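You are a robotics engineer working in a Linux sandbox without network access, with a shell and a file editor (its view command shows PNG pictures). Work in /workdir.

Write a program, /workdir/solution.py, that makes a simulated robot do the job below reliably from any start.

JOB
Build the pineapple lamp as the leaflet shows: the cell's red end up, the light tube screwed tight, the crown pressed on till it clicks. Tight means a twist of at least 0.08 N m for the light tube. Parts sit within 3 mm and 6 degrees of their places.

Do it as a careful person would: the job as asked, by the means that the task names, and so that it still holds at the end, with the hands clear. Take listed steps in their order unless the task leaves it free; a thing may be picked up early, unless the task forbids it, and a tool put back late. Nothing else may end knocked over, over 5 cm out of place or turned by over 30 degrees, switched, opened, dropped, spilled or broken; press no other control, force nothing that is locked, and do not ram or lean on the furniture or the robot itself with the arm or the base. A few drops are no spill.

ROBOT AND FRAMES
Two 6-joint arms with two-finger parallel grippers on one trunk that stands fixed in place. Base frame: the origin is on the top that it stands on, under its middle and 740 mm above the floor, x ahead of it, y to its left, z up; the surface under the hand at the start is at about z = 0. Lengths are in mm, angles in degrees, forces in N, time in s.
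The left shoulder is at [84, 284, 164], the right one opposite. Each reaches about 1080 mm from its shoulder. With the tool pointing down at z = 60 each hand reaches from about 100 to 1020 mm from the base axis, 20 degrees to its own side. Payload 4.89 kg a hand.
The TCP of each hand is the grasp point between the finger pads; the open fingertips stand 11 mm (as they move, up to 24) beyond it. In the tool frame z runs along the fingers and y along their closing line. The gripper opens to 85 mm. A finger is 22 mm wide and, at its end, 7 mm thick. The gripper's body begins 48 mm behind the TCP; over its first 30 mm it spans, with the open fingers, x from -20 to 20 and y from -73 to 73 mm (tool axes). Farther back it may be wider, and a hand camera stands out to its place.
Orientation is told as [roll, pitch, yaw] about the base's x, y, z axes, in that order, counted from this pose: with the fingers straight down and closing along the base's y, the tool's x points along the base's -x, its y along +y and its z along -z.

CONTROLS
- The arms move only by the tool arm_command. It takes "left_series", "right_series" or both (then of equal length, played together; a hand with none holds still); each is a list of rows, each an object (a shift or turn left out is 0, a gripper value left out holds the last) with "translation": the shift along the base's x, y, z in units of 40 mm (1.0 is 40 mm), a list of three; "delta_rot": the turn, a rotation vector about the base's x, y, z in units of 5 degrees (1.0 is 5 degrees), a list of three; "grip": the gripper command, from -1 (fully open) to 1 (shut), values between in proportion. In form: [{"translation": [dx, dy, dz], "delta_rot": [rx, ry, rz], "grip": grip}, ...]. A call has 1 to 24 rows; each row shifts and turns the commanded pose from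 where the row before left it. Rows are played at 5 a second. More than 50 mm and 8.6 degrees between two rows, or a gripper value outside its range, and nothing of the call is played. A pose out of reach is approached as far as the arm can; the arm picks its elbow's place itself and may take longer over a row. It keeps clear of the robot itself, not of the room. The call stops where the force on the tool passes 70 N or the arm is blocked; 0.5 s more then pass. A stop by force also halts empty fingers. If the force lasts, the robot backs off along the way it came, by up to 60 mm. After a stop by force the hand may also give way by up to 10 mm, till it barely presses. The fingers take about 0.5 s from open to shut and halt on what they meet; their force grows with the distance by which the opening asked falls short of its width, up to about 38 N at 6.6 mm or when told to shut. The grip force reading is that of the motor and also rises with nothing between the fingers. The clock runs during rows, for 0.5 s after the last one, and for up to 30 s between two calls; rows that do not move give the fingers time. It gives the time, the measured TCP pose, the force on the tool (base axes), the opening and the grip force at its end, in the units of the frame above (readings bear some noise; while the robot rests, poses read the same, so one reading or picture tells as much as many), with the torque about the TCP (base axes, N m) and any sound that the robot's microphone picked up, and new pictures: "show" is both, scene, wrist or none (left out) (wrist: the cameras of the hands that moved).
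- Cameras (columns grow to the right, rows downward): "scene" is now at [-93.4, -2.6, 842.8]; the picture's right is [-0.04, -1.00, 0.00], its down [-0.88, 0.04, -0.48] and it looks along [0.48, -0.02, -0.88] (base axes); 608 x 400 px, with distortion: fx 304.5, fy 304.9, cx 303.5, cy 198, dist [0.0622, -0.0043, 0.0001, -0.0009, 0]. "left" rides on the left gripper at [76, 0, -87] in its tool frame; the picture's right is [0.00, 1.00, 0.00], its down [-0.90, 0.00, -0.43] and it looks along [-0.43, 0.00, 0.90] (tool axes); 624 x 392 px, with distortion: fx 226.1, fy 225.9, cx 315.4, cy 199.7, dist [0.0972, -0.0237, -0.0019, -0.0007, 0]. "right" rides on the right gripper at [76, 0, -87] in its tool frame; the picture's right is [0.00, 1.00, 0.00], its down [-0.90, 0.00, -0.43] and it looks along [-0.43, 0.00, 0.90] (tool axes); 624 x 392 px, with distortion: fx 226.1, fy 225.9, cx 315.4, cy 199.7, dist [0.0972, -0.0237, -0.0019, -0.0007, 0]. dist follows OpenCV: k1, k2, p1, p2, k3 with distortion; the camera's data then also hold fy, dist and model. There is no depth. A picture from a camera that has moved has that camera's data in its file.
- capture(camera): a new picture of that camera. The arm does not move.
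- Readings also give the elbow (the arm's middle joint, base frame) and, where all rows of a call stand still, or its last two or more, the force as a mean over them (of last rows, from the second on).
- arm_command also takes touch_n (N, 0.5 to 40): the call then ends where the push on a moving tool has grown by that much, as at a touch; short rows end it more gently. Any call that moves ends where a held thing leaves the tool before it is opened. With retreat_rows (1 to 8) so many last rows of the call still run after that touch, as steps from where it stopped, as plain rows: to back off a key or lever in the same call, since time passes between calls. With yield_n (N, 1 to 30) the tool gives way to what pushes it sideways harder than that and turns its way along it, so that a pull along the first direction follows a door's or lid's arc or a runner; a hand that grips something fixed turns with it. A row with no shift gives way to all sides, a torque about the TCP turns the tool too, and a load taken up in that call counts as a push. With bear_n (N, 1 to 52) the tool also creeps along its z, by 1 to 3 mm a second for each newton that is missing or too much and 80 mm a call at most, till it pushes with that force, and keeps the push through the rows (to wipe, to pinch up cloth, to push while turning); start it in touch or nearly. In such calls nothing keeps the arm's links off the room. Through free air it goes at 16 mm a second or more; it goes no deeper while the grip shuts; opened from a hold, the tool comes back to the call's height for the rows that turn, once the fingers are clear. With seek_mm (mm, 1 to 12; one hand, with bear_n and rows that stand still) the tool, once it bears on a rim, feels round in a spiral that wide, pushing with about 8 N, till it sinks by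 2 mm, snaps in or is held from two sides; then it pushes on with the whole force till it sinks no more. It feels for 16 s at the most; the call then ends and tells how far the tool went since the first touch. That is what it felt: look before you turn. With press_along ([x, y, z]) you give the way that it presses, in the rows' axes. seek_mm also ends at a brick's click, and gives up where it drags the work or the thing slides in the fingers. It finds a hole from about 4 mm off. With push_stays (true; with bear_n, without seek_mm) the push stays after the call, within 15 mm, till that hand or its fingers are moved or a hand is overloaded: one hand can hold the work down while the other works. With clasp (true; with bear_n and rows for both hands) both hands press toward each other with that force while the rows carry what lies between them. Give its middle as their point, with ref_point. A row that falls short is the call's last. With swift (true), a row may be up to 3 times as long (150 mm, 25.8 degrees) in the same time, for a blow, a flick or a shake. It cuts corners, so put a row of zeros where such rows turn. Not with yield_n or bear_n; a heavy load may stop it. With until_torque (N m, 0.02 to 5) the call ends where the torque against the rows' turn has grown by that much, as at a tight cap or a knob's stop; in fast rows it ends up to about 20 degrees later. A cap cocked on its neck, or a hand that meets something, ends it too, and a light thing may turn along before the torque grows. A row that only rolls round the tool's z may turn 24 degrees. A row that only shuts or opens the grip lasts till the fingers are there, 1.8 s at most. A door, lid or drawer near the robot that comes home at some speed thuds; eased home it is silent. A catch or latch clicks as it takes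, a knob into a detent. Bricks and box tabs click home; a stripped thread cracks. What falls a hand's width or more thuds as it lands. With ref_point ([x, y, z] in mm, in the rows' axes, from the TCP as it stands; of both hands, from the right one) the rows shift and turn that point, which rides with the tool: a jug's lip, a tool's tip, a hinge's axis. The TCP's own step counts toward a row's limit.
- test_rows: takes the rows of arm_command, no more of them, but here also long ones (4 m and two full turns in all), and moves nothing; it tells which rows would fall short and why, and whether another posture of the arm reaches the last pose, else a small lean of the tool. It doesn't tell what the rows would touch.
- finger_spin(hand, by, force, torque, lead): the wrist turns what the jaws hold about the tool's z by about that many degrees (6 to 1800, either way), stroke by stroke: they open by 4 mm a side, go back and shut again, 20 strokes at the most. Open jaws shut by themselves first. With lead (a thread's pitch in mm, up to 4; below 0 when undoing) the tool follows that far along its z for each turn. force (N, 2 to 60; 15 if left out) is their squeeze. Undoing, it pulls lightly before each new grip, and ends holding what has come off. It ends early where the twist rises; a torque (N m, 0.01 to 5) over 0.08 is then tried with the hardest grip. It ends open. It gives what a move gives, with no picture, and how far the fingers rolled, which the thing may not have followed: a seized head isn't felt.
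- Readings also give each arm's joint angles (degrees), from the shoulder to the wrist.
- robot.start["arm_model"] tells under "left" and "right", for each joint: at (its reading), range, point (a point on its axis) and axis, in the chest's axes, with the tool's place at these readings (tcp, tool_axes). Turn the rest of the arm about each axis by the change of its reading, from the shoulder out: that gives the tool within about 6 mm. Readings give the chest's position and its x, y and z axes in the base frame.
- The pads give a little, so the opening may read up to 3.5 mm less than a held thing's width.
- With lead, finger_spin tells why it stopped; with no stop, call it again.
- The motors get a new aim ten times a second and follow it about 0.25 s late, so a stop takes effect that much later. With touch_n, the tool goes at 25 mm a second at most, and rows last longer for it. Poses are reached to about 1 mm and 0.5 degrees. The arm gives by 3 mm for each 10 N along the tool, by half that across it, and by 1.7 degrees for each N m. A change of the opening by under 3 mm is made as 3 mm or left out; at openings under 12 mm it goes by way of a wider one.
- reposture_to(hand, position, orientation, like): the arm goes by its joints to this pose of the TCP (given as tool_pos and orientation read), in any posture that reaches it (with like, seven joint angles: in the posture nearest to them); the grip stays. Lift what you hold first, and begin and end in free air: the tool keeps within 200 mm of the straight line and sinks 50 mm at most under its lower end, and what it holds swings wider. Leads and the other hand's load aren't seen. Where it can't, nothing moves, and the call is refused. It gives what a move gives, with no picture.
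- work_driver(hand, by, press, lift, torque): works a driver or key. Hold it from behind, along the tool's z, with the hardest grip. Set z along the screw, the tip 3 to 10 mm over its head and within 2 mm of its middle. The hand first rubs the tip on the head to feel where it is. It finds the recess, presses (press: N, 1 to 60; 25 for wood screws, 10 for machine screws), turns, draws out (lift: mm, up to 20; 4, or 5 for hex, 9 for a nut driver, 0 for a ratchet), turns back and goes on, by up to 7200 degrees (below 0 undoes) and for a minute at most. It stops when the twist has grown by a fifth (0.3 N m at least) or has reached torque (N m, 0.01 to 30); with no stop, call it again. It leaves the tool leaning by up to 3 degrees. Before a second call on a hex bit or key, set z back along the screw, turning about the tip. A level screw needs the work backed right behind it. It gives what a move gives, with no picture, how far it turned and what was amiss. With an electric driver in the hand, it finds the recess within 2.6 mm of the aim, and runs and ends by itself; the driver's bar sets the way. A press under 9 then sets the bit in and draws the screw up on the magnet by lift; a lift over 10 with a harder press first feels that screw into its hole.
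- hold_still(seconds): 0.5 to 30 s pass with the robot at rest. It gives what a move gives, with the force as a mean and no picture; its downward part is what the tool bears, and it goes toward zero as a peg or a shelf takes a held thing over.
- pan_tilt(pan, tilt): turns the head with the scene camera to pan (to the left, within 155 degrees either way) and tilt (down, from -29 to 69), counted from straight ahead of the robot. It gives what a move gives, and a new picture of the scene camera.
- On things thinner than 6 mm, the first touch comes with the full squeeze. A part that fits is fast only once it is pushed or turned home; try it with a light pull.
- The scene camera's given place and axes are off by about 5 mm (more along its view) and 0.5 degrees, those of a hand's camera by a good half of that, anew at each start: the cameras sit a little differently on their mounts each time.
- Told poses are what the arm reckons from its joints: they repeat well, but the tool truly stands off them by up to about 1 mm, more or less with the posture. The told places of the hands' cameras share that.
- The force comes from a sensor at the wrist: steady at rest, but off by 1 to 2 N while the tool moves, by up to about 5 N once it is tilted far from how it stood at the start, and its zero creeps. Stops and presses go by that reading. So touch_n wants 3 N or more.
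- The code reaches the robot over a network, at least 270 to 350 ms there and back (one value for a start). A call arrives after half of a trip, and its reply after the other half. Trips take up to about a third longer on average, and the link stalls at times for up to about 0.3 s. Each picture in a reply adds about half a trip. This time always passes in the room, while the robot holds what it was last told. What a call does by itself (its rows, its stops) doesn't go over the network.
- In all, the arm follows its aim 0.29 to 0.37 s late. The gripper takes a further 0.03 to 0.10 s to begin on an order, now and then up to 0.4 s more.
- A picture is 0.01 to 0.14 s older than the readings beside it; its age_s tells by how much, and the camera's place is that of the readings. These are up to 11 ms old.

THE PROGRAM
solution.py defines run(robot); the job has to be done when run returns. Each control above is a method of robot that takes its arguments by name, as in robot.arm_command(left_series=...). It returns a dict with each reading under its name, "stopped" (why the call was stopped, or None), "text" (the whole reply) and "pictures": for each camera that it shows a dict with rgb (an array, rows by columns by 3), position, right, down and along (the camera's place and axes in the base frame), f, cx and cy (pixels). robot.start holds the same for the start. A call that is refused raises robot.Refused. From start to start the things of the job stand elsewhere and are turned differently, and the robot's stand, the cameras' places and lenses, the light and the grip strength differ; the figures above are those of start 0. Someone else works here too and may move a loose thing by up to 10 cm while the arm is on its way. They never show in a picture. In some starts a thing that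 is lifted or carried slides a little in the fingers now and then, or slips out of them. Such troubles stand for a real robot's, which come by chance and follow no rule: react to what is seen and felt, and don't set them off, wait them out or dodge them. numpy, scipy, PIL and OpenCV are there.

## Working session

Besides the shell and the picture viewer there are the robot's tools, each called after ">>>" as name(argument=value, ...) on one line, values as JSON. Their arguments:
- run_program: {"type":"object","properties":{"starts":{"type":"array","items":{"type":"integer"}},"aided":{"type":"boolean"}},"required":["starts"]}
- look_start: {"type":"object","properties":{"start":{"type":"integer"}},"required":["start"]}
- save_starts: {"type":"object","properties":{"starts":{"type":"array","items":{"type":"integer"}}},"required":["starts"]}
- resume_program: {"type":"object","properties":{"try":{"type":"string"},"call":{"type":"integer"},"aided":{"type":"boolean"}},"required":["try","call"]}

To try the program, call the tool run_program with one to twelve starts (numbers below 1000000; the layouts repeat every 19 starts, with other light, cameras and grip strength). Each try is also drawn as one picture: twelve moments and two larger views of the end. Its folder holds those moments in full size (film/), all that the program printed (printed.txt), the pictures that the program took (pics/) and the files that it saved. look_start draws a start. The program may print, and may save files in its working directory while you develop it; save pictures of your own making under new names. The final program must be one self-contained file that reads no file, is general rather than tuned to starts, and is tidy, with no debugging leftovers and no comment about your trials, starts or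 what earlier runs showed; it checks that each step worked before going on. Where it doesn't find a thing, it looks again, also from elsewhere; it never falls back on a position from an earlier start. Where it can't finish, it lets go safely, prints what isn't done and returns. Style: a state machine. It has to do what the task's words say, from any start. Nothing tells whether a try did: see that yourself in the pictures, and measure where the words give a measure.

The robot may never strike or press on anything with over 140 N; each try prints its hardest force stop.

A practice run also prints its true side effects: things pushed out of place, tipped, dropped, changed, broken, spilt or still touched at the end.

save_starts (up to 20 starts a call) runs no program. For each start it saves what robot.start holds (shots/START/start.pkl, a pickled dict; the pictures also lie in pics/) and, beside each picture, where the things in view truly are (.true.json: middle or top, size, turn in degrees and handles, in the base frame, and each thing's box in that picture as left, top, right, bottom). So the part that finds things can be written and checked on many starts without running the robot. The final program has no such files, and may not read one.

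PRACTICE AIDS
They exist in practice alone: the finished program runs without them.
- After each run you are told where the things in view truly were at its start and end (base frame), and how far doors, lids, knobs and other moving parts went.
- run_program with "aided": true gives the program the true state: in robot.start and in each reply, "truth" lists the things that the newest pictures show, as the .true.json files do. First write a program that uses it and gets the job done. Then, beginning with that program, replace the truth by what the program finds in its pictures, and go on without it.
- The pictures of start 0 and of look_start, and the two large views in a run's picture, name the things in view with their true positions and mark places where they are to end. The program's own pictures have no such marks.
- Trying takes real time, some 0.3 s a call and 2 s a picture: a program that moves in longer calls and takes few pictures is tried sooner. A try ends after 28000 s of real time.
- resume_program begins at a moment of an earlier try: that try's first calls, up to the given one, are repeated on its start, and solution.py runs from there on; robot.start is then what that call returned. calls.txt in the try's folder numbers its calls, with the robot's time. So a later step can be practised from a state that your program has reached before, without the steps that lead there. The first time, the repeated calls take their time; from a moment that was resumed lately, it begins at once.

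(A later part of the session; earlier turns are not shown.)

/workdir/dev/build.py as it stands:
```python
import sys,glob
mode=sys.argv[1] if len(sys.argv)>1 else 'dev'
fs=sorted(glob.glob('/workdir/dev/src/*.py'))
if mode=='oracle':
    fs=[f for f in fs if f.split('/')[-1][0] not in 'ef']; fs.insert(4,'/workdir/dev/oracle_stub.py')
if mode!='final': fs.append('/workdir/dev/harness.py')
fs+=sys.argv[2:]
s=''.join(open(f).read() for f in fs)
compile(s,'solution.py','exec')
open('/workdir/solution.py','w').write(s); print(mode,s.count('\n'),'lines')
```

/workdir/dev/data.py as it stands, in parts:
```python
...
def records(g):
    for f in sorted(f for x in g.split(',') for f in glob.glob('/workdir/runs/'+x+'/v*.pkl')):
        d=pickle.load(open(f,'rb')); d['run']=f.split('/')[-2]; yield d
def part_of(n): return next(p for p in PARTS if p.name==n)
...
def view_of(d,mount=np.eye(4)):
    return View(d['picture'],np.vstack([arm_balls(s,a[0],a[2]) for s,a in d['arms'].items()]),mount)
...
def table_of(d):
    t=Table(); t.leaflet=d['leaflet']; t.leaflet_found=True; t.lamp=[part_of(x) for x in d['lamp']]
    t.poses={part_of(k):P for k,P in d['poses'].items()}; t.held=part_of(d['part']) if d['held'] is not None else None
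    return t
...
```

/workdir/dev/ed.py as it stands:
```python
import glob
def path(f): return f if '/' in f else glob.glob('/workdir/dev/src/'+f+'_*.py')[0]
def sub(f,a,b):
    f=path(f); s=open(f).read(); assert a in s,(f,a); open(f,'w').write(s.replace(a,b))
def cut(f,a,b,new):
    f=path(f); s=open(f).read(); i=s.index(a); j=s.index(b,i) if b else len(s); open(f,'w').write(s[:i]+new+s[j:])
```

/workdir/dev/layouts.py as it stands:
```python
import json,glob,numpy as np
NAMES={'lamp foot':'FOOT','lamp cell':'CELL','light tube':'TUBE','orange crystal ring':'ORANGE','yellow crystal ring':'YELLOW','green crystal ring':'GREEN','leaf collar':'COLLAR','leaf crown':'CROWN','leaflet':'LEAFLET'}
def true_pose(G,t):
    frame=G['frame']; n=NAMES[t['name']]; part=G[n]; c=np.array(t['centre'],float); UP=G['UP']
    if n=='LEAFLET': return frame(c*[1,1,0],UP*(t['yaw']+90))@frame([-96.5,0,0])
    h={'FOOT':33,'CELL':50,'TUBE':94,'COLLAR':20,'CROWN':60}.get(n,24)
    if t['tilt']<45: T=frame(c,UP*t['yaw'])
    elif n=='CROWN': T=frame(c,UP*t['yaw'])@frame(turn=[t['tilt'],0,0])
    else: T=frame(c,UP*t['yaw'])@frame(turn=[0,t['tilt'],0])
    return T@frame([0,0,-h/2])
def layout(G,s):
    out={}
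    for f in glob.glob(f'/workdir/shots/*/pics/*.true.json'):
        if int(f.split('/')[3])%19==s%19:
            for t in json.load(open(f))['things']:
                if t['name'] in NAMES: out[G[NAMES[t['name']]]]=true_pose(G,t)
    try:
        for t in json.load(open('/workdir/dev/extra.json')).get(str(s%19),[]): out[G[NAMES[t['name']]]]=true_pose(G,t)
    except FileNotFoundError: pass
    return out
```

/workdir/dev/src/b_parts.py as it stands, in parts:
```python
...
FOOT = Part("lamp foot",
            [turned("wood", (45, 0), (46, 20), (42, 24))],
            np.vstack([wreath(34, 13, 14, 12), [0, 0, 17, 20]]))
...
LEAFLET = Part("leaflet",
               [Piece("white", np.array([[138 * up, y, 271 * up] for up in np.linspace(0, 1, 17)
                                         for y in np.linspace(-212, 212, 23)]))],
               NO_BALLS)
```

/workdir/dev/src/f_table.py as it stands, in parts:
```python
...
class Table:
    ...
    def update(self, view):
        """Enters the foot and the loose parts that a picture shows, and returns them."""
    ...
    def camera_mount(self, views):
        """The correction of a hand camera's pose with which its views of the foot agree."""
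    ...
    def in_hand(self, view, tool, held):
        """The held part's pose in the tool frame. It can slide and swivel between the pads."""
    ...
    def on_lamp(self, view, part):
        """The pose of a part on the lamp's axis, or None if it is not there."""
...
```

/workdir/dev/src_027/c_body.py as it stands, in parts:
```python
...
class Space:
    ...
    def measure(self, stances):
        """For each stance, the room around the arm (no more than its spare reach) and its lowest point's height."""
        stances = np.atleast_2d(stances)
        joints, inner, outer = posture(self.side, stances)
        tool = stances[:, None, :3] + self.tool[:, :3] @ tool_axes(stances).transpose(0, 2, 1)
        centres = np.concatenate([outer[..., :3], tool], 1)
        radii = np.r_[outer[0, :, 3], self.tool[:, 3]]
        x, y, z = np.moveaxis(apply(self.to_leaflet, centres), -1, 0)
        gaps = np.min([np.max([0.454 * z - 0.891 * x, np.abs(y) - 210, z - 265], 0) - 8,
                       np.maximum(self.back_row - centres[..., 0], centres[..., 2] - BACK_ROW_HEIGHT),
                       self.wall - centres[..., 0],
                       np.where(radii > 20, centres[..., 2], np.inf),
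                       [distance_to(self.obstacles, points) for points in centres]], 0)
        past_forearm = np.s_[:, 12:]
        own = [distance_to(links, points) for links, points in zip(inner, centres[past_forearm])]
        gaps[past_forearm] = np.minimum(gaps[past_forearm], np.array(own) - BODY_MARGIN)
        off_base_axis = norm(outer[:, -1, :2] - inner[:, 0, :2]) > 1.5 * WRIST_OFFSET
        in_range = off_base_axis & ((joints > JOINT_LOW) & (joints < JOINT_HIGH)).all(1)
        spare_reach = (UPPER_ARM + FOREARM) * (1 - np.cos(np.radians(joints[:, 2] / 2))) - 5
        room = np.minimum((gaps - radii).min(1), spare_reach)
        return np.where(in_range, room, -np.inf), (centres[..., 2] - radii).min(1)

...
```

>>> run_program(starts=[2,18], aided=true)

```text
start 2: the program ran to its end; ended at 849 s after 385 calls; force stops 0; side effects: none; picture: runs/028_start2/film.png
truly, at the start (base frame, mm): lamp foot middle [131.0, 62.0, 17.0], turned -98.0 degrees; lamp cell middle [327.0, 180.0, 25.0], turned -154.0 degrees; orange crystal ring middle [215.0, -124.0, 12.0], turned 127.0 degrees; yellow crystal ring middle [16.0, -96.0, 12.0], turned 97.0 degrees; green crystal ring middle [312.0, 106.0, 12.0], turned -77.0 degrees; leaf collar middle [234.0, 200.0, 10.0], turned 140.0 degrees; light tube middle [104.0, 179.0, 15.0], turned 126.0 degrees; leaf crown middle [300.0, -9.0, 15.0], turned 36.0 degrees; sealed bead pot middle [610.0, 510.0, 39.0], turned -90.0 degrees; sealed bead pot middle [590.0, 600.0, 39.0], turned -90.0 degrees; leaflet middle [527.0, 179.0, 133.0], turned -101.0 degrees; sealed bead pot middle [600.0, -360.0, 39.0], turned -90.0 degrees
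truly, at the end (base frame, mm): lamp foot middle [132.0, 63.0, 17.0], turned -99.0 degrees; lamp cell middle [132.0, 63.0, 33.0], turned -63.0 degrees; yellow crystal ring middle [132.0, 63.0, 60.0], turned 165.0 degrees; green crystal ring middle [132.0, 63.0, 84.0], turned 76.0 degrees; leaf collar middle [132.0, 63.0, 106.0], turned -111.0 degrees; leaf crown middle [132.0, 63.0, 137.0], turned -149.0 degrees
Setback: there is no room to take the cell
The cell is fitted.
Setback: there is no room to take the light tube
The light tube is fitted.
Setback: there is no room to take the orange ring
The orange ring is fitted.
Setback: there is no room to take the yellow ring
The yellow ring is fitted.
Setback: there is no room to take the green ring
The green ring is fitted.
Setback: there is no room to take the leaf collar
The leaf collar is fitted.
Setback: there is no room to take the leaf crown
Setback: the right arm stopped: stopped in row 4 (right hand): the held thing left the tool; the commanded pose is now the measured one
The leaf crown is fitted.
The lamp is built.
calls 385 real 865 cpu 76

start 18: the program ran to its end; ended at 878 s after 411 calls; force stops 0; side effects: none; picture: runs/028_start18/film.png
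truly, at the start (base frame, mm): lamp foot middle [224.0, 121.0, 17.0], turned -104.0 degrees; lamp cell middle [-6.0, 83.0, 25.0], turned -97.0 degrees; orange crystal ring middle [209.0, -228.0, 12.0], turned -162.0 degrees; yellow crystal ring middle [32.0, 214.0, 12.0], turned 130.0 degrees; green crystal ring middle [121.0, -10.0, 12.0], turned -72.0 degrees; light tube middle [102.0, 137.0, 15.0], turned -175.0 degrees; leaf crown middle [210.0, -135.0, 15.0], turned 28.0 degrees; leaflet middle [427.0, 16.0, 133.0], turned -91.0 degrees; sealed bead pot middle [560.0, 510.0, 39.0], turned -90.0 degrees; sealed bead pot middle [550.0, -360.0, 39.0], turned -90.0 degrees; sealed bead pot middle [540.0, 600.0, 39.0], turned -90.0 degrees
truly, at the end (base frame, mm): lamp foot middle [226.0, 120.0, 17.0], turned -112.0 degrees; orange crystal ring middle [226.0, 121.0, 36.0], turned 150.0 degrees; yellow crystal ring middle [226.0, 121.0, 60.0], turned 15.0 degrees; green crystal ring middle [226.0, 121.0, 84.0], turned -129.0 degrees; leaf collar middle [225.0, 120.0, 106.0], turned 106.0 degrees; leaf crown middle [226.0, 120.0, 137.0], turned -148.0 degrees
Setback: there is no room to take the cell
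Setback: the right arm stopped: stopped in row 4 (right hand): the held thing left the tool; the commanded pose is now the measured one
The cell is fitted.
Setback: there is no room to take the light tube
The light tube is fitted.
Setback: there is no room to take the orange ring
The orange ring is fitted.
Setback: there is no room to take the yellow ring
The yellow ring is fitted.
Setback: there is no room to take the green ring
The green ring is fitted.
Setback: there is no room to take the leaf collar
The leaf collar is fitted.
Setback: there is no room to take the leaf crown
The leaf crown is fitted.
The lamp is built.
calls 411 real 926 cpu 85
```

```bash
cd /workdir/runs && for s in 2 18; do awk '/^== NUDGE/{p=1} /^== PICK/{p=0} p && /NUDGE|truth|stopped|!!/' 028_start$s/log.txt | cut -c1-170; echo; done
```

```text
== NUDGE cell cpu 21
      truth lamp cell [373.0, 152.0, 25.0] -154.0 0 [0.0, 50.0]
== NUDGE light tube cpu 27
      truth light tube [145.0, 204.0, 15.0] 33.0 90 [-5.0, 35.0]
== NUDGE orange ring cpu 46
      truth orange crystal ring [244.0, -75.0, 12.0] 135.0 0 [0.0, 24.0]
== NUDGE yellow ring cpu 52
      truth yellow crystal ring [69.0, -83.0, 12.0] 90.0 0 [0.0, 24.0]
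== NUDGE green ring cpu 58
      truth green crystal ring [324.0, 52.0, 12.0] -88.0 0 [0.0, 24.0]
== NUDGE leaf collar cpu 64
      truth leaf collar [246.0, 150.0, 10.0] 127.0 0 [0.0, 20.0]
== NUDGE leaf crown cpu 70
      truth leaf crown [331.0, 26.0, 15.0] 53.0 84 [-6.0, 35.0]

== NUDGE cell cpu 16
      truth lamp cell [47.0, 87.0, 25.0] -75.0 0 [0.0, 50.0]
== NUDGE light tube cpu 30
      truth light tube [105.0, 83.0, 15.0] 78.0 90 [0.0, 31.0]
== NUDGE orange ring cpu 50
      truth orange crystal ring [261.0, -214.0, 12.0] -150.0 0 [0.0, 24.0]
== NUDGE yellow ring cpu 57
      truth yellow crystal ring [70.0, 174.0, 12.0] 120.0 0 [0.0, 24.0]
== NUDGE green ring cpu 63
      truth green crystal ring [158.0, 13.0, 12.0] -69.0 0 [0.0, 24.0]
   279 t623 l n17 touch_n=5 [132.3, -20.6, 30.7] [0.0, 35.2, -74.7] F [0.6, -2.5, 0.4] T [0.22, 0.1, -0.03] o 0.0 34.6  stopped in row 16 (left hand): the force on the to
== NUDGE leaf collar cpu 70
      truth leaf collar [171.0, 271.0, 10.0] 68.0 0 [0.0, 20.0]
== NUDGE leaf crown cpu 76
      truth leaf crown [240.0, -101.0, 15.0] -108.0 84 [-14.0, 44.0]
```

```bash
cd /workdir/dev && export OMP_NUM_THREADS=1 && python - <<'E'
from ed import *
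sub('c','''        gaps = np.min([np.max([0.454 * z - 0.891 * x, np.abs(y) - 210, z - 265], 0) - 8,
''','''        back, edge, top = LEAFLET.points.max(0)
        gaps = np.min([np.max([(back * z - top * x) / np.hypot(back, top), np.abs(y) - edge, z - top], 0) - 8,
''')
E
cat > t_blank.py <<'E'
from data import *
rng=np.random.default_rng(0); n=0
for d in records('027_start133'):
    if d['id']%2: continue
    for kind in ('flat','noise'):
        sh=d['picture']['rgb'].shape
        d['picture']['rgb']=np.full(sh,rng.choice([0,90,255]),np.uint8) if kind=='flat' else cv2.resize(rng.integers(0,255,(20,30,3)).astype(np.uint8),sh[1::-1])
        v=view_of(d,d['mount']); p=part_of(d['part'])
        for name,f in (('update',lambda t:t.update(v)),('on_lamp',lambda t:FOOT in t.poses and t.on_lamp(v,p)),('in_hand',lambda t:t.held and d['hand'] and t.in_hand(v,d['arms'][d['hand']][1],d['held'])),('mount',lambda t:FOOT in t.poses and t.camera_mount([v]*4))):
            try: f(table_of(d)); n+=1
            except Setback: n+=1
            except Exception as e: print(d['id'],kind,name,repr(e)[:150])
print('ok',n)
E
(python t_blank.py > /tmp/a.txt 2>&1 & timeout 550 python t_moved.py none 19 > /tmp/b.txt 2>&1; wait); tail -8 /tmp/a.txt; tail -25 /tmp/b.txt | cut -c1-200
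```

```text
ok 192
0 of 361
```

```bash
cd /workdir/dev && python build.py final && cd /workdir && awk 'length>120{print FILENAME": "FNR}' solution.py; (python -m pyflakes solution.py 2>&1 | head); python - <<'E'
import ast,re,collections,tokenize
src=open('/workdir/solution.py').read(); t=ast.parse(src)
words=collections.Counter(k.string for k in tokenize.generate_tokens(open('/workdir/solution.py').readline) if k.type==tokenize.NAME)
names=set()
for n in ast.walk(t):
    if isinstance(n,(ast.FunctionDef,ast.ClassDef)): names.add(n.name)
    elif isinstance(n,ast.Name) and isinstance(n.ctx,ast.Store): names.add(n.id)
    elif isinstance(n,ast.Attribute) and isinstance(n.ctx,ast.Store): names.add(n.attr)
    elif isinstance(n,ast.alias): names.add(n.asname or n.name)
print('used once:',sorted(n for n in names if words[n]==1))
for f in ast.walk(t):
    if isinstance(f,ast.FunctionDef):
        st={n.id for n in ast.walk(f) if isinstance(n,ast.Name) and isinstance(n.ctx,ast.Store)}|{a.arg for a in f.args.args}
        ld={n.id for n in ast.walk(f) if isinstance(n,ast.Name) and isinstance(n.ctx,ast.Load)}
        if st-ld-{'_','self'}: print(f.name,st-ld-{'_','self'})
E
grep -n -i "truth\|open(\|pickle\|imwrite\|debug\|todo\|earlier\|sleep" solution.py; grep -n "print(" solution.py; grep -c " $" solution.py
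```

```text
final 1749 lines
python3.13: No module named pyflakes
used once: ['__post_init__', 'align', 'appoint', 'calibrate', 'find', 'finish', 'insert', 'pick', 'press', 'recover', 'regrip', 'release', 'screw', 'survey', 'verify']
1384:        print(f"Setback: {trouble}")
1694:        print(f"The {part.name} is fitted.")
1727:        print("The lamp is built.")
1732:        print("Not done: " + ("fitting the " + ", ".join(missing) if missing else "parking the arm"))
0
```

>>> run_program(starts=[137,138,139,140,141,142,143,144,145,4141,50618,777216])

```text
start 137: the program ran to its end; ended at 599 s after 303 calls; force stops 0; side effects: none; picture: runs/029_start137/film.png
truly, at the start (base frame, mm): lamp foot middle [398.0, 204.0, 17.0], turned -145.0 degrees; lamp cell middle [223.0, 267.0, 25.0], turned -131.0 degrees; orange crystal ring middle [265.0, -29.0, 12.0], turned -80.0 degrees; yellow crystal ring middle [385.0, -74.0, 12.0], turned 176.0 degrees; green crystal ring middle [461.0, -178.0, 12.0], turned -118.0 degrees; leaf collar middle [259.0, 114.0, 10.0], turned 132.0 degrees; light tube middle [363.0, 71.0, 15.0], turned -56.0 degrees; leaf crown middle [360.0, -175.0, 15.0], turned -125.0 degrees; leaflet middle [622.0, 95.0, 133.0], turned -89.0 degrees; sealed bead pot middle [710.0, 410.0, 39.0], turned -90.0 degrees; sealed bead pot middle [690.0, 500.0, 39.0], turned -90.0 degrees
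truly, at the end (base frame, mm): lamp foot middle [399.0, 203.0, 17.0], turned -150.0 degrees; orange crystal ring middle [400.0, 204.0, 36.0], turned 41.0 degrees; yellow crystal ring middle [399.0, 203.0, 60.0], turned -153.0 degrees; green crystal ring middle [399.0, 203.0, 84.0], turned -88.0 degrees; leaf collar middle [400.0, 204.0, 106.0], turned 169.0 degrees; leaf crown middle [399.0, 203.0, 137.0], turned -136.0 degrees
The cell is fitted.
The light tube is fitted.
Setback: the orange ring is not between the pads
The orange ring is fitted.
The yellow ring is fitted.
The green ring is fitted.
The leaf collar is fitted.
The leaf crown is fitted.
The lamp is built.

start 138: the program ran to its end; ended at 523 s after 268 calls; force stops 0; side effects: none; picture: runs/029_start138/film.png
truly, at the start (base frame, mm): lamp foot middle [178.0, 85.0, 17.0], turned 66.0 degrees; lamp cell middle [114.0, 224.0, 25.0], turned -120.0 degrees; yellow crystal ring middle [308.0, 63.0, 12.0], turned -107.0 degrees; green crystal ring middle [240.0, -165.0, 12.0], turned 21.0 degrees; leaf collar middle [355.0, 201.0, 10.0], turned 8.0 degrees; light tube middle [331.0, -20.0, 15.0], turned -167.0 degrees; leaf crown middle [387.0, -196.0, 15.0], turned -167.0 degrees; leaflet middle [558.0, -3.0, 133.0], turned -93.0 degrees; sealed bead pot middle [600.0, -460.0, 39.0], turned -90.0 degrees; sealed bead pot middle [610.0, 410.0, 39.0], turned -90.0 degrees
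truly, at the end (base frame, mm): lamp foot middle [178.0, 86.0, 17.0], turned 63.0 degrees; orange crystal ring middle [178.0, 87.0, 36.0], turned 14.0 degrees; yellow crystal ring middle [178.0, 86.0, 60.0], turned -92.0 degrees; green crystal ring middle [178.0, 86.0, 84.0], turned 51.0 degrees; leaf collar middle [178.0, 86.0, 106.0], turned 15.0 degrees; light tube middle [178.0, 86.0, 71.0], turned 72.0 degrees; leaf crown middle [178.0, 86.0, 137.0], turned -31.0 degrees
The cell is fitted.
The light tube is fitted.
The orange ring is fitted.
The yellow ring is fitted.
The green ring is fitted.
The leaf collar is fitted.
The leaf crown is fitted.
The lamp is built.

start 139: the program ran to its end; ended at 540 s after 279 calls; force stops 0; side effects: none; picture: runs/029_start139/film.png
truly, at the start (base frame, mm): lamp foot middle [305.0, 81.0, 17.0], turned 134.0 degrees; lamp cell middle [206.0, 118.0, 25.0], turned -72.0 degrees; orange crystal ring middle [421.0, -331.0, 12.0], turned -119.0 degrees; yellow crystal ring middle [302.0, -136.0, 12.0], turned 152.0 degrees; green crystal ring middle [265.0, -49.0, 12.0], turned 7.0 degrees; leaf collar middle [429.0, 4.0, 10.0], turned -125.0 degrees; light tube middle [243.0, 256.0, 15.0], turned 145.0 degrees; leaf crown middle [110.0, -247.0, 15.0], turned 159.0 degrees; leaflet middle [616.0, 38.0, 133.0], turned -86.0 degrees; sealed bead pot middle [710.0, 410.0, 39.0], turned -90.0 degrees; sealed bead pot middle [700.0, -460.0, 39.0], turned -90.0 degrees; sealed bead pot middle [690.0, 500.0, 39.0], turned -90.0 degrees
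truly, at the end (base frame, mm): lamp foot middle [315.0, 133.0, 17.0], turned 132.0 degrees; orange crystal ring middle [316.0, 133.0, 36.0], turned -59.0 degrees; yellow crystal ring middle [315.0, 133.0, 60.0], turned 152.0 degrees; green crystal ring middle [315.0, 133.0, 84.0], turned 22.0 degrees; leaf collar middle [315.0, 132.0, 106.0], turned -120.0 degrees; leaf crown middle [315.0, 133.0, 137.0], turned -76.0 degrees
The cell is fitted.
The light tube is fitted.
The orange ring is fitted.
The yellow ring is fitted.
The green ring is fitted.
The leaf collar is fitted.
The leaf crown is fitted.
The lamp is built.

start 140: the program ran to its end; ended at 640 s after 309 calls; force stops 0; side effects: none; picture: runs/029_start140/film.png
truly, at the start (base frame, mm): lamp foot middle [297.0, 126.0, 17.0], turned 52.0 degrees; lamp cell middle [335.0, 336.0, 25.0], turned -158.0 degrees; orange crystal ring middle [255.0, -157.0, 12.0], turned 111.0 degrees; yellow crystal ring middle [359.0, -1.0, 12.0], turned 38.0 degrees; green crystal ring middle [355.0, 256.0, 12.0], turned -140.0 degrees; leaf collar middle [167.0, 109.0, 10.0], turned -103.0 degrees; leaf crown middle [89.0, 48.0, 15.0], turned 169.0 degrees; leaflet middle [554.0, 223.0, 133.0], turned -93.0 degrees; sealed bead pot middle [660.0, 560.0, 39.0], turned -90.0 degrees; sealed bead pot middle [640.0, 650.0, 39.0], turned -90.0 degrees
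truly, at the end (base frame, mm): lamp foot middle [298.0, 123.0, 17.0], turned 51.0 degrees; orange crystal ring middle [298.0, 123.0, 36.0], turned 140.0 degrees; yellow crystal ring middle [298.0, 123.0, 60.0], turned 52.0 degrees; green crystal ring middle [298.0, 123.0, 84.0], turned -169.0 degrees; leaf collar middle [298.0, 123.0, 106.0], turned -120.0 degrees; leaf crown middle [298.0, 123.0, 137.0], turned 180.0 degrees
The cell is fitted.
The light tube is fitted.
The orange ring is fitted.
The yellow ring is fitted.
The green ring is fitted.
The leaf collar is fitted.
The leaf crown is fitted.
The lamp is built.

start 141: the program ran to its end; ended at 547 s after 284 calls; force stops 0; side effects: none; picture: runs/029_start141/film.png
truly, at the start (base frame, mm): lamp foot middle [136.0, -119.0, 17.0], turned 94.0 degrees; lamp cell middle [447.0, -70.0, 25.0], turned 103.0 degrees; orange crystal ring middle [297.0, -164.0, 12.0], turned -68.0 degrees; yellow crystal ring middle [332.0, 188.0, 12.0], turned -5.0 degrees; green crystal ring middle [310.0, 50.0, 12.0], turned -112.0 degrees; leaf collar middle [402.0, 14.0, 10.0], turned -60.0 degrees; light tube middle [360.0, 391.0, 15.0], turned 144.0 degrees; leaf crown middle [213.0, 192.0, 15.0], turned 109.0 degrees; leaflet middle [637.0, 84.0, 133.0], turned -86.0 degrees; sealed bead pot middle [700.0, -360.0, 39.0], turned -90.0 degrees
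truly, at the end (base frame, mm): lamp foot middle [137.0, -120.0, 17.0], turned 88.0 degrees; orange crystal ring middle [136.0, -120.0, 36.0], turned -83.0 degrees; yellow crystal ring middle [136.0, -120.0, 60.0], turned -65.0 degrees; green crystal ring middle [137.0, -120.0, 84.0], turned -142.0 degrees; leaf collar middle [137.0, -120.0, 106.0], turned -119.0 degrees; leaf crown middle [137.0, -120.0, 137.0], turned -150.0 degrees
The cell is fitted.
The light tube is fitted.
The orange ring is fitted.
The yellow ring is fitted.
The green ring is fitted.
The leaf collar is fitted.
The leaf crown is fitted.
The lamp is built.

start 142: the program ran to its end; ended at 643 s after 323 calls; force stops 0; side effects: none; picture: runs/029_start142/film.png
truly, at the start (base frame, mm): lamp foot middle [199.0, 112.0, 17.0], turned 8.0 degrees; lamp cell middle [350.0, 59.0, 25.0], turned 129.0 degrees; orange crystal ring middle [400.0, -72.0, 12.0], turned 104.0 degrees; yellow crystal ring middle [276.0, 233.0, 12.0], turned -159.0 degrees; green crystal ring middle [418.0, -221.0, 12.0], turned 94.0 degrees; leaf collar middle [447.0, 313.0, 10.0], turned 125.0 degrees; light tube middle [378.0, 174.0, 15.0], turned 3.0 degrees; leaf crown middle [156.0, 6.0, 15.0], turned -139.0 degrees; sealed bead pot middle [700.0, -360.0, 39.0], turned -90.0 degrees; sealed bead pot middle [710.0, 510.0, 39.0], turned -90.0 degrees; leaflet middle [608.0, 97.0, 133.0], turned -89.0 degrees; sealed bead pot middle [690.0, 600.0, 39.0], turned -90.0 degrees
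truly, at the end (base frame, mm): lamp foot middle [199.0, 113.0, 17.0], turned 4.0 degrees; orange crystal ring middle [199.0, 113.0, 36.0], turned 134.0 degrees; yellow crystal ring middle [199.0, 114.0, 60.0], turned -161.0 degrees; green crystal ring middle [199.0, 114.0, 84.0], turned 138.0 degrees; leaf collar middle [199.0, 113.0, 106.0], turned 150.0 degrees; light tube middle [199.0, 113.0, 71.0], turned -148.0 degrees; leaf crown middle [199.0, 113.0, 137.0], turned 150.0 degrees
The cell is fitted.
The light tube is fitted.
The orange ring is fitted.
The yellow ring is fitted.
The green ring is fitted.
The leaf collar is fitted.
The leaf crown is fitted.
The lamp is built.

start 143: the program ran to its end; ended at 647 s after 316 calls; force stops 0; side effects: none; picture: runs/029_start143/film.png
truly, at the start (base frame, mm): lamp foot middle [2.0, 128.0, 17.0], turned 109.0 degrees; lamp cell middle [142.0, 300.0, 25.0], turned -12.0 degrees; orange crystal ring middle [258.0, 136.0, 12.0], turned -119.0 degrees; yellow crystal ring middle [235.0, -144.0, 12.0], turned 156.0 degrees; green crystal ring middle [154.0, 62.0, 12.0], turned -33.0 degrees; leaf collar middle [264.0, -2.0, 10.0], turned -116.0 degrees; light tube middle [351.0, 262.0, 15.0], turned 48.0 degrees; leaf crown middle [107.0, -30.0, 15.0], turned 145.0 degrees; leaflet middle [443.0, -38.0, 133.0], turned -91.0 degrees; sealed bead pot middle [540.0, 600.0, 39.0], turned -90.0 degrees; sealed bead pot middle [560.0, 510.0, 39.0], turned -90.0 degrees; sealed bead pot middle [530.0, 880.0, 39.0], turned -90.0 degrees; sealed bead pot middle [550.0, -360.0, 39.0], turned -90.0 degrees; sealed bead pot middle [560.0, 970.0, 39.0], turned -90.0 degrees
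truly, at the end (base frame, mm): lamp foot middle [3.0, 128.0, 17.0], turned 109.0 degrees; orange crystal ring middle [3.0, 128.0, 36.0], turned -89.0 degrees; yellow crystal ring middle [3.0, 128.0, 60.0], turned 142.0 degrees; green crystal ring middle [3.0, 129.0, 84.0], turned -48.0 degrees; leaf collar middle [3.0, 128.0, 106.0], turned -165.0 degrees; leaf crown middle [3.0, 128.0, 137.0], turned -121.0 degrees
The cell is fitted.
The light tube is fitted.
The orange ring is fitted.
The yellow ring is fitted.
The green ring is fitted.
The leaf collar is fitted.
The leaf crown is fitted.
The lamp is built.

start 144: the program ran to its end; ended at 740 s after 354 calls; force stops 0; side effects: none; picture: runs/029_start144/film.png
truly, at the start (base frame, mm): lamp foot middle [122.0, 83.0, 17.0], turned 109.0 degrees; lamp cell middle [269.0, 117.0, 25.0], turned 131.0 degrees; orange crystal ring middle [251.0, -186.0, 12.0], turned 53.0 degrees; yellow crystal ring middle [278.0, 29.0, 12.0], turned 48.0 degrees; green crystal ring middle [111.0, -62.0, 12.0], turned 119.0 degrees; leaf collar middle [141.0, 243.0, 10.0], turned 16.0 degrees; light tube middle [218.0, 378.0, 15.0], turned 65.0 degrees; leaf crown middle [26.0, -162.0, 15.0], turned 48.0 degrees; leaflet middle [456.0, 155.0, 133.0], turned -93.0 degrees; sealed bead pot middle [560.0, 510.0, 39.0], turned -90.0 degrees; sealed bead pot middle [540.0, 600.0, 39.0], turned -90.0 degrees
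truly, at the end (base frame, mm): lamp foot middle [123.0, 83.0, 17.0], turned 101.0 degrees; orange crystal ring middle [123.0, 83.0, 36.0], turned 16.0 degrees; yellow crystal ring middle [123.0, 83.0, 60.0], turned 78.0 degrees; green crystal ring middle [123.0, 82.0, 84.0], turned 90.0 degrees; leaf collar middle [123.0, 82.0, 106.0], turned 30.0 degrees; leaf crown middle [123.0, 83.0, 137.0], turned -16.0 degrees
The cell is fitted.
The light tube is fitted.
Setback: the right arm stopped: stopped in row 4 (right hand): the held thing left the tool; the commanded pose is now the measured one
The orange ring is fitted.
The yellow ring is fitted.
The green ring is fitted.
The leaf collar is fitted.
The leaf crown is fitted.
The lamp is built.

start 145: the program ran to its end; ended at 529 s after 266 calls; force stops 0; side effects: none; picture: runs/029_start145/film.png
truly, at the start (base frame, mm): lamp foot middle [242.0, -59.0, 17.0], turned -177.0 degrees; lamp cell middle [237.0, 229.0, 25.0], turned 125.0 degrees; orange crystal ring middle [384.0, 125.0, 12.0], turned 10.0 degrees; yellow crystal ring middle [228.0, -168.0, 12.0], turned -135.0 degrees; green crystal ring middle [347.0, -13.0, 12.0], turned 78.0 degrees; leaf collar middle [196.0, 106.0, 10.0], turned 43.0 degrees; light tube middle [451.0, -2.0, 15.0], turned -127.0 degrees; leaf crown middle [306.0, -279.0, 15.0], turned 20.0 degrees; leaflet middle [630.0, -35.0, 133.0], turned -94.0 degrees; sealed bead pot middle [710.0, 410.0, 39.0], turned -90.0 degrees; sealed bead pot middle [690.0, 500.0, 39.0], turned -90.0 degrees; sealed bead pot middle [700.0, -460.0, 39.0], turned -90.0 degrees
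truly, at the end (base frame, mm): lamp foot middle [244.0, -58.0, 17.0], turned 178.0 degrees; orange crystal ring middle [244.0, -59.0, 36.0], turned 10.0 degrees; yellow crystal ring middle [244.0, -59.0, 60.0], turned -120.0 degrees; green crystal ring middle [244.0, -58.0, 84.0], turned 63.0 degrees; leaf collar middle [244.0, -59.0, 106.0], turned 45.0 degrees; light tube middle [244.0, -58.0, 71.0], turned 70.0 degrees; leaf crown middle [244.0, -58.0, 137.0], turned -60.0 degrees
The cell is fitted.
The light tube is fitted.
The orange ring is fitted.
The yellow ring is fitted.
The green ring is fitted.
The leaf collar is fitted.
The leaf crown is fitted.
The lamp is built.

start 4141: the program ran to its end; ended at 620 s after 316 calls; force stops 1, the hardest at 70 N; side effects: none; picture: runs/029_start4141/film.png
truly, at the start (base frame, mm): lamp foot middle [224.0, 121.0, 17.0], turned -104.0 degrees; lamp cell middle [-6.0, 83.0, 25.0], turned -97.0 degrees; orange crystal ring middle [209.0, -228.0, 12.0], turned -162.0 degrees; yellow crystal ring middle [32.0, 214.0, 12.0], turned 130.0 degrees; green crystal ring middle [121.0, -10.0, 12.0], turned -72.0 degrees; light tube middle [102.0, 137.0, 15.0], turned -175.0 degrees; leaf crown middle [210.0, -135.0, 15.0], turned 28.0 degrees; leaflet middle [427.0, 16.0, 133.0], turned -91.0 degrees; sealed bead pot middle [560.0, 510.0, 39.0], turned -90.0 degrees; sealed bead pot middle [550.0, -360.0, 39.0], turned -90.0 degrees; sealed bead pot middle [540.0, 600.0, 39.0], turned -90.0 degrees
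truly, at the end (base frame, mm): lamp foot middle [224.0, 121.0, 17.0], turned -104.0 degrees; orange crystal ring middle [224.0, 121.0, 36.0], turned -147.0 degrees; yellow crystal ring middle [224.0, 120.0, 60.0], turned 159.0 degrees; green crystal ring middle [224.0, 120.0, 84.0], turned 47.0 degrees; leaf collar middle [224.0, 121.0, 106.0], turned -43.0 degrees; leaf crown middle [224.0, 121.0, 137.0], turned 105.0 degrees
The cell is fitted.
The light tube is fitted.
The orange ring is fitted.
The yellow ring is fitted.
The green ring is fitted.
The leaf collar is fitted.
Setback: the left arm stopped: stopped in row 1 (left hand): the force on the tool passed its limit at 70 N (the readings are from after the stop); the commanded pose is now the measured one
The leaf crown is fitted.
The lamp is built.

start 50618: the program ran to its end; ended at 756 s after 365 calls; force stops 0; side effects: none; picture: runs/029_start50618/film.png
truly, at the start (base frame, mm): lamp foot middle [131.0, 62.0, 17.0], turned -98.0 degrees; lamp cell middle [327.0, 180.0, 25.0], turned -154.0 degrees; orange crystal ring middle [215.0, -124.0, 12.0], turned 127.0 degrees; yellow crystal ring middle [16.0, -96.0, 12.0], turned 97.0 degrees; green crystal ring middle [312.0, 106.0, 12.0], turned -77.0 degrees; leaf collar middle [234.0, 200.0, 10.0], turned 140.0 degrees; light tube middle [104.0, 179.0, 15.0], turned 126.0 degrees; leaf crown middle [300.0, -9.0, 15.0], turned 36.0 degrees; sealed bead pot middle [590.0, 600.0, 39.0], turned -90.0 degrees; sealed bead pot middle [610.0, 510.0, 39.0], turned -90.0 degrees; leaflet middle [527.0, 179.0, 133.0], turned -101.0 degrees; sealed bead pot middle [580.0, 880.0, 39.0], turned -90.0 degrees
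truly, at the end (base frame, mm): lamp foot middle [131.0, 63.0, 17.0], turned -98.0 degrees; orange crystal ring middle [130.0, 63.0, 36.0], turned 75.0 degrees; yellow crystal ring middle [130.0, 63.0, 60.0], turned 82.0 degrees; green crystal ring middle [131.0, 63.0, 84.0], turned -62.0 degrees; leaf collar middle [130.0, 62.0, 106.0], turned 150.0 degrees; light tube middle [131.0, 63.0, 71.0], turned 125.0 degrees; leaf crown middle [131.0, 63.0, 137.0], turned -17.0 degrees
The cell is fitted.
The light tube is fitted.
Setback: the lamp foot is not where it was
Setback: the lamp foot is not where it was
Setback: the right arm stopped: stopped in row 11 (right hand): the held thing left the tool; the commanded pose is now the measured one
The orange ring is fitted.
The yellow ring is fitted.
The green ring is fitted.
The leaf collar is fitted.
The leaf crown is fitted.
The lamp is built.

start 777216: the program ran to its end; ended at 668 s after 305 calls; force stops 0; side effects: none; picture: runs/029_start777216/film.png
truly, at the start (base frame, mm): lamp foot middle [131.0, 62.0, 17.0], turned -98.0 degrees; lamp cell middle [327.0, 180.0, 25.0], turned -154.0 degrees; orange crystal ring middle [215.0, -124.0, 12.0], turned 127.0 degrees; yellow crystal ring middle [16.0, -96.0, 12.0], turned 97.0 degrees; green crystal ring middle [312.0, 106.0, 12.0], turned -77.0 degrees; leaf collar middle [234.0, 200.0, 10.0], turned 140.0 degrees; light tube middle [104.0, 179.0, 15.0], turned 126.0 degrees; leaf crown middle [300.0, -9.0, 15.0], turned 36.0 degrees; leaflet middle [527.0, 179.0, 133.0], turned -101.0 degrees; sealed bead pot middle [610.0, 510.0, 39.0], turned -90.0 degrees; sealed bead pot middle [590.0, 600.0, 39.0], turned -90.0 degrees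; sealed bead pot middle [600.0, -360.0, 39.0], turned -90.0 degrees
truly, at the end (base frame, mm): lamp foot middle [133.0, 63.0, 17.0], turned -128.0 degrees; yellow crystal ring middle [133.0, 63.0, 60.0], turned 82.0 degrees; green crystal ring middle [133.0, 63.0, 84.0], turned -62.0 degrees; leaf collar middle [132.0, 62.0, 106.0], turned 150.0 degrees; light tube middle [133.0, 63.0, 71.0], turned 175.0 degrees; leaf crown middle [133.0, 63.0, 137.0], turned -28.0 degrees
The cell is fitted.
The light tube is fitted.
The orange ring is fitted.
The yellow ring is fitted.
The green ring is fitted.
The leaf collar is fitted.
The leaf crown is fitted.
The lamp is built.
```

```bash
cd /workdir/runs && ls 029_start4141; tail -45 029_start4141/calls.txt | cut -c1-220; ls 029_start4141/pics | tail -12 | tr '\n' ' '; ls 029_start50618/pics/*.png | xargs -n1 basename | tr '\n' ' '
```

```text
calls.txt
film
film.png
pics
printed.txt
solution.py
272 538.8 s arm_command
273 539.2 s capture
274 541.4 s arm_command
275 541.8 s test_rows
276 544.9 s arm_command
277 545.3 s capture
278 547.2 s arm_command
279 550.4 s arm_command
280 552.3 s arm_command
281 554.1 s arm_command
282 554.6 s test_rows
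283 557.7 s arm_command
284 558.0 s capture
285 562.1 s arm_command
286 564.5 s arm_command
287 565.6 s arm_command
288 566.9 s arm_command
289 568.4 s arm_command
290 569.5 s arm_command
291 570.9 s arm_command
292 572.5 s arm_command
293 573.7 s arm_command
294 575.0 s arm_command
295 577.0 s arm_command
296 578.3 s arm_command
297 579.6 s arm_command
298 581.0 s arm_command
299 582.3 s arm_command
300 583.6 s arm_command
301 584.8 s arm_command
302 586.3 s arm_command
303 587.6 s arm_command
304 590.0 s arm_command
305 590.6 s test_rows
306 596.4 s arm_command
307 598.5 s arm_command
308 599.8 s pan_tilt
309 601.0 s test_rows
310 606.7 s arm_command
311 608.8 s arm_command
312 610.1 s arm_command
313 610.4 s capture
314 611.5 s test_rows
315 617.4 s arm_command
316 619.5 s arm_command
307_left.json 307_left.png 316_left.json 316_left.png 320_left.json 320_left.png 327_left.json 327_left.png 353_scene.json 353_scene.png 358_left.json 358_left.png 000_left.png 000_right.png 000_scene.png 007_scene.png 013_right.png 017_right.png 021_right.png 025_right.png 030_right.png 034_right.png 038_right.png 043_right.png 052_right.png 064_right.png 068_right.png 073_right.png 081_right.png 091_right.png 100_left.png 104_left.png 108_left.png 112_left.png 115_left.png 119_left.png 125_left.png 133_left.png 145_right.png 150_right.png 158_right.png 207_right.png 210_right.png 214_right.png 222_right.png 227_scene.png 230_right.png 241_scene.png 245_right.png 249_right.png 258_right.png 267_right.png 271_right.png 278_right.png 290_right.png 293_right.png 297_right.png 305_right.png 317_right.png 320_right.png 324_right.png 331_right.png 342_right.png 345_right.png 349_right.png 356_right.png 376_right.png 379_right.png 384_right.png 391_right.png 410_right.png 
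```

```bash
cd /workdir/dev && cp /workdir/solution.py final_029.py && python build.py dev && python - <<'E'
import cv2,numpy as np
fs=['029_start50618/pics/222_right.png','029_start50618/pics/230_right.png','029_start4141/pics/327_left.png','029_start4141/pics/358_left.png']
ims=[cv2.resize(cv2.imread('/workdir/runs/'+f),(624,392)) for f in fs]
cv2.imwrite('/workdir/v/s029.png',np.vstack([np.hstack(ims[:2]),np.hstack(ims[2:])]))
E
```

```text
dev 1817 lines
```

View /workdir/v/s029.png

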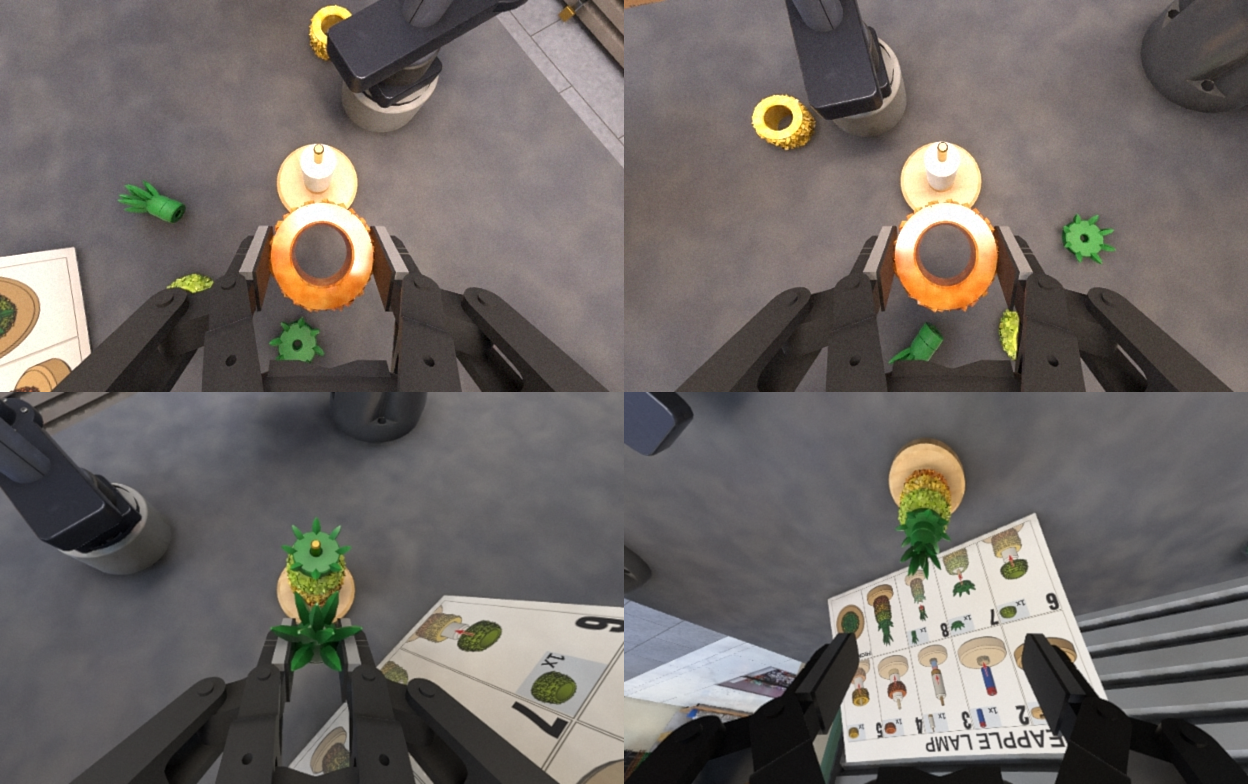

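>>> run_program(starts=[4141,50618,777216,137], aided=true)

```text
start 4141: the program ran to its end; ended at 675 s after 337 calls; force stops 0; side effects: none; picture: runs/030_start4141/film.png
truly, at the start (base frame, mm): lamp foot middle [224.0, 121.0, 17.0], turned -104.0 degrees; lamp cell middle [-6.0, 83.0, 25.0], turned -97.0 degrees; orange crystal ring middle [209.0, -228.0, 12.0], turned -162.0 degrees; yellow crystal ring middle [32.0, 214.0, 12.0], turned 130.0 degrees; green crystal ring middle [121.0, -10.0, 12.0], turned -72.0 degrees; light tube middle [102.0, 137.0, 15.0], turned -175.0 degrees; leaf crown middle [210.0, -135.0, 15.0], turned 28.0 degrees; leaflet middle [427.0, 16.0, 133.0], turned -91.0 degrees; sealed bead pot middle [560.0, 510.0, 39.0], turned -90.0 degrees; sealed bead pot middle [550.0, -360.0, 39.0], turned -90.0 degrees; sealed bead pot middle [540.0, 600.0, 39.0], turned -90.0 degrees
truly, at the end (base frame, mm): lamp foot middle [224.0, 121.0, 17.0], turned -115.0 degrees; orange crystal ring middle [224.0, 121.0, 36.0], turned -147.0 degrees; yellow crystal ring middle [223.0, 121.0, 60.0], turned 156.0 degrees; green crystal ring middle [223.0, 121.0, 84.0], turned 48.0 degrees; leaf collar middle [223.0, 121.0, 106.0], turned -45.0 degrees; leaf crown middle [224.0, 121.0, 137.0], turned 105.0 degrees
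The cell is fitted.
Setback: the left arm stopped: stopped in row 10 (left hand): the held thing left the tool; the commanded pose is now the measured one
Setback: there is no room to take the light tube
The light tube is fitted.
The orange ring is fitted.
The yellow ring is fitted.
The green ring is fitted.
The leaf collar is fitted.
The leaf crown is fitted.
The lamp is built.
calls 337 real 716 cpu 69

start 50618: the program ran to its end; ended at 569 s after 277 calls; force stops 0; side effects: none; picture: runs/030_start50618/film.png
truly, at the start (base frame, mm): lamp foot middle [131.0, 62.0, 17.0], turned -98.0 degrees; lamp cell middle [327.0, 180.0, 25.0], turned -154.0 degrees; orange crystal ring middle [215.0, -124.0, 12.0], turned 127.0 degrees; yellow crystal ring middle [16.0, -96.0, 12.0], turned 97.0 degrees; green crystal ring middle [312.0, 106.0, 12.0], turned -77.0 degrees; leaf collar middle [234.0, 200.0, 10.0], turned 140.0 degrees; light tube middle [104.0, 179.0, 15.0], turned 126.0 degrees; leaf crown middle [300.0, -9.0, 15.0], turned 36.0 degrees; sealed bead pot middle [590.0, 600.0, 39.0], turned -90.0 degrees; sealed bead pot middle [610.0, 510.0, 39.0], turned -90.0 degrees; leaflet middle [527.0, 179.0, 133.0], turned -101.0 degrees; sealed bead pot middle [580.0, 880.0, 39.0], turned -90.0 degrees
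truly, at the end (base frame, mm): lamp foot middle [132.0, 63.0, 17.0], turned -116.0 degrees; orange crystal ring middle [132.0, 63.0, 36.0], turned -162.0 degrees; yellow crystal ring middle [132.0, 63.0, 60.0], turned 82.0 degrees; green crystal ring middle [133.0, 63.0, 84.0], turned -61.0 degrees; leaf collar middle [132.0, 62.0, 106.0], turned 151.0 degrees; leaf crown middle [132.0, 63.0, 137.0], turned -29.0 degrees
The cell is fitted.
The light tube is fitted.
Setback: the lamp foot is not where it was
Setback: the lamp foot is not where it was
The orange ring is fitted.
The yellow ring is fitted.
The green ring is fitted.
The leaf collar is fitted.
The leaf crown is fitted.
The lamp is built.
calls 277 real 644 cpu 74

start 777216: the program ran to its end; ended at 590 s after 284 calls; force stops 0; side effects: none; picture: runs/030_start777216/film.png
truly, at the start (base frame, mm): lamp foot middle [131.0, 62.0, 17.0], turned -98.0 degrees; lamp cell middle [327.0, 180.0, 25.0], turned -154.0 degrees; orange crystal ring middle [215.0, -124.0, 12.0], turned 127.0 degrees; yellow crystal ring middle [16.0, -96.0, 12.0], turned 97.0 degrees; green crystal ring middle [312.0, 106.0, 12.0], turned -77.0 degrees; leaf collar middle [234.0, 200.0, 10.0], turned 140.0 degrees; light tube middle [104.0, 179.0, 15.0], turned 126.0 degrees; leaf crown middle [300.0, -9.0, 15.0], turned 36.0 degrees; leaflet middle [527.0, 179.0, 133.0], turned -101.0 degrees; sealed bead pot middle [610.0, 510.0, 39.0], turned -90.0 degrees; sealed bead pot middle [590.0, 600.0, 39.0], turned -90.0 degrees; sealed bead pot middle [600.0, -360.0, 39.0], turned -90.0 degrees
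truly, at the end (base frame, mm): lamp foot middle [132.0, 62.0, 17.0], turned -106.0 degrees; lamp cell middle [133.0, 62.0, 33.0], turned -161.0 degrees; yellow crystal ring middle [133.0, 61.0, 60.0], turned 82.0 degrees; green crystal ring middle [132.0, 61.0, 84.0], turned -62.0 degrees; leaf collar middle [132.0, 62.0, 106.0], turned 149.0 degrees; leaf crown middle [132.0, 62.0, 137.0], turned -28.0 degrees
The cell is fitted.
The light tube is fitted.
The orange ring is fitted.
The yellow ring is fitted.
The green ring is fitted.
The leaf collar is fitted.
The leaf crown is fitted.
The lamp is built.
calls 284 real 650 cpu 61

start 137: the program ran to its end; ended at 551 s after 291 calls; force stops 0; side effects: none; picture: runs/030_start137/film.png
truly, at the start (base frame, mm): lamp foot middle [398.0, 204.0, 17.0], turned -145.0 degrees; lamp cell middle [223.0, 267.0, 25.0], turned -131.0 degrees; orange crystal ring middle [265.0, -29.0, 12.0], turned -80.0 degrees; yellow crystal ring middle [385.0, -74.0, 12.0], turned 176.0 degrees; green crystal ring middle [461.0, -178.0, 12.0], turned -118.0 degrees; leaf collar middle [259.0, 114.0, 10.0], turned 132.0 degrees; light tube middle [363.0, 71.0, 15.0], turned -56.0 degrees; leaf crown middle [360.0, -175.0, 15.0], turned -125.0 degrees; leaflet middle [622.0, 95.0, 133.0], turned -89.0 degrees; sealed bead pot middle [710.0, 410.0, 39.0], turned -90.0 degrees; sealed bead pot middle [690.0, 500.0, 39.0], turned -90.0 degrees
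truly, at the end (base frame, mm): lamp foot middle [401.0, 203.0, 17.0], turned -142.0 degrees; orange crystal ring middle [401.0, 203.0, 36.0], turned -50.0 degrees; yellow crystal ring middle [401.0, 203.0, 60.0], turned -153.0 degrees; green crystal ring middle [400.0, 203.0, 84.0], turned -89.0 degrees; leaf collar middle [401.0, 203.0, 106.0], turned 160.0 degrees; leaf crown middle [401.0, 203.0, 137.0], turned -136.0 degrees
The cell is fitted.
The light tube is fitted.
The orange ring is fitted.
The yellow ring is fitted.
The green ring is fitted.
The leaf collar is fitted.
The leaf crown is fitted.
The lamp is built.
calls 291 real 620 cpu 59
```

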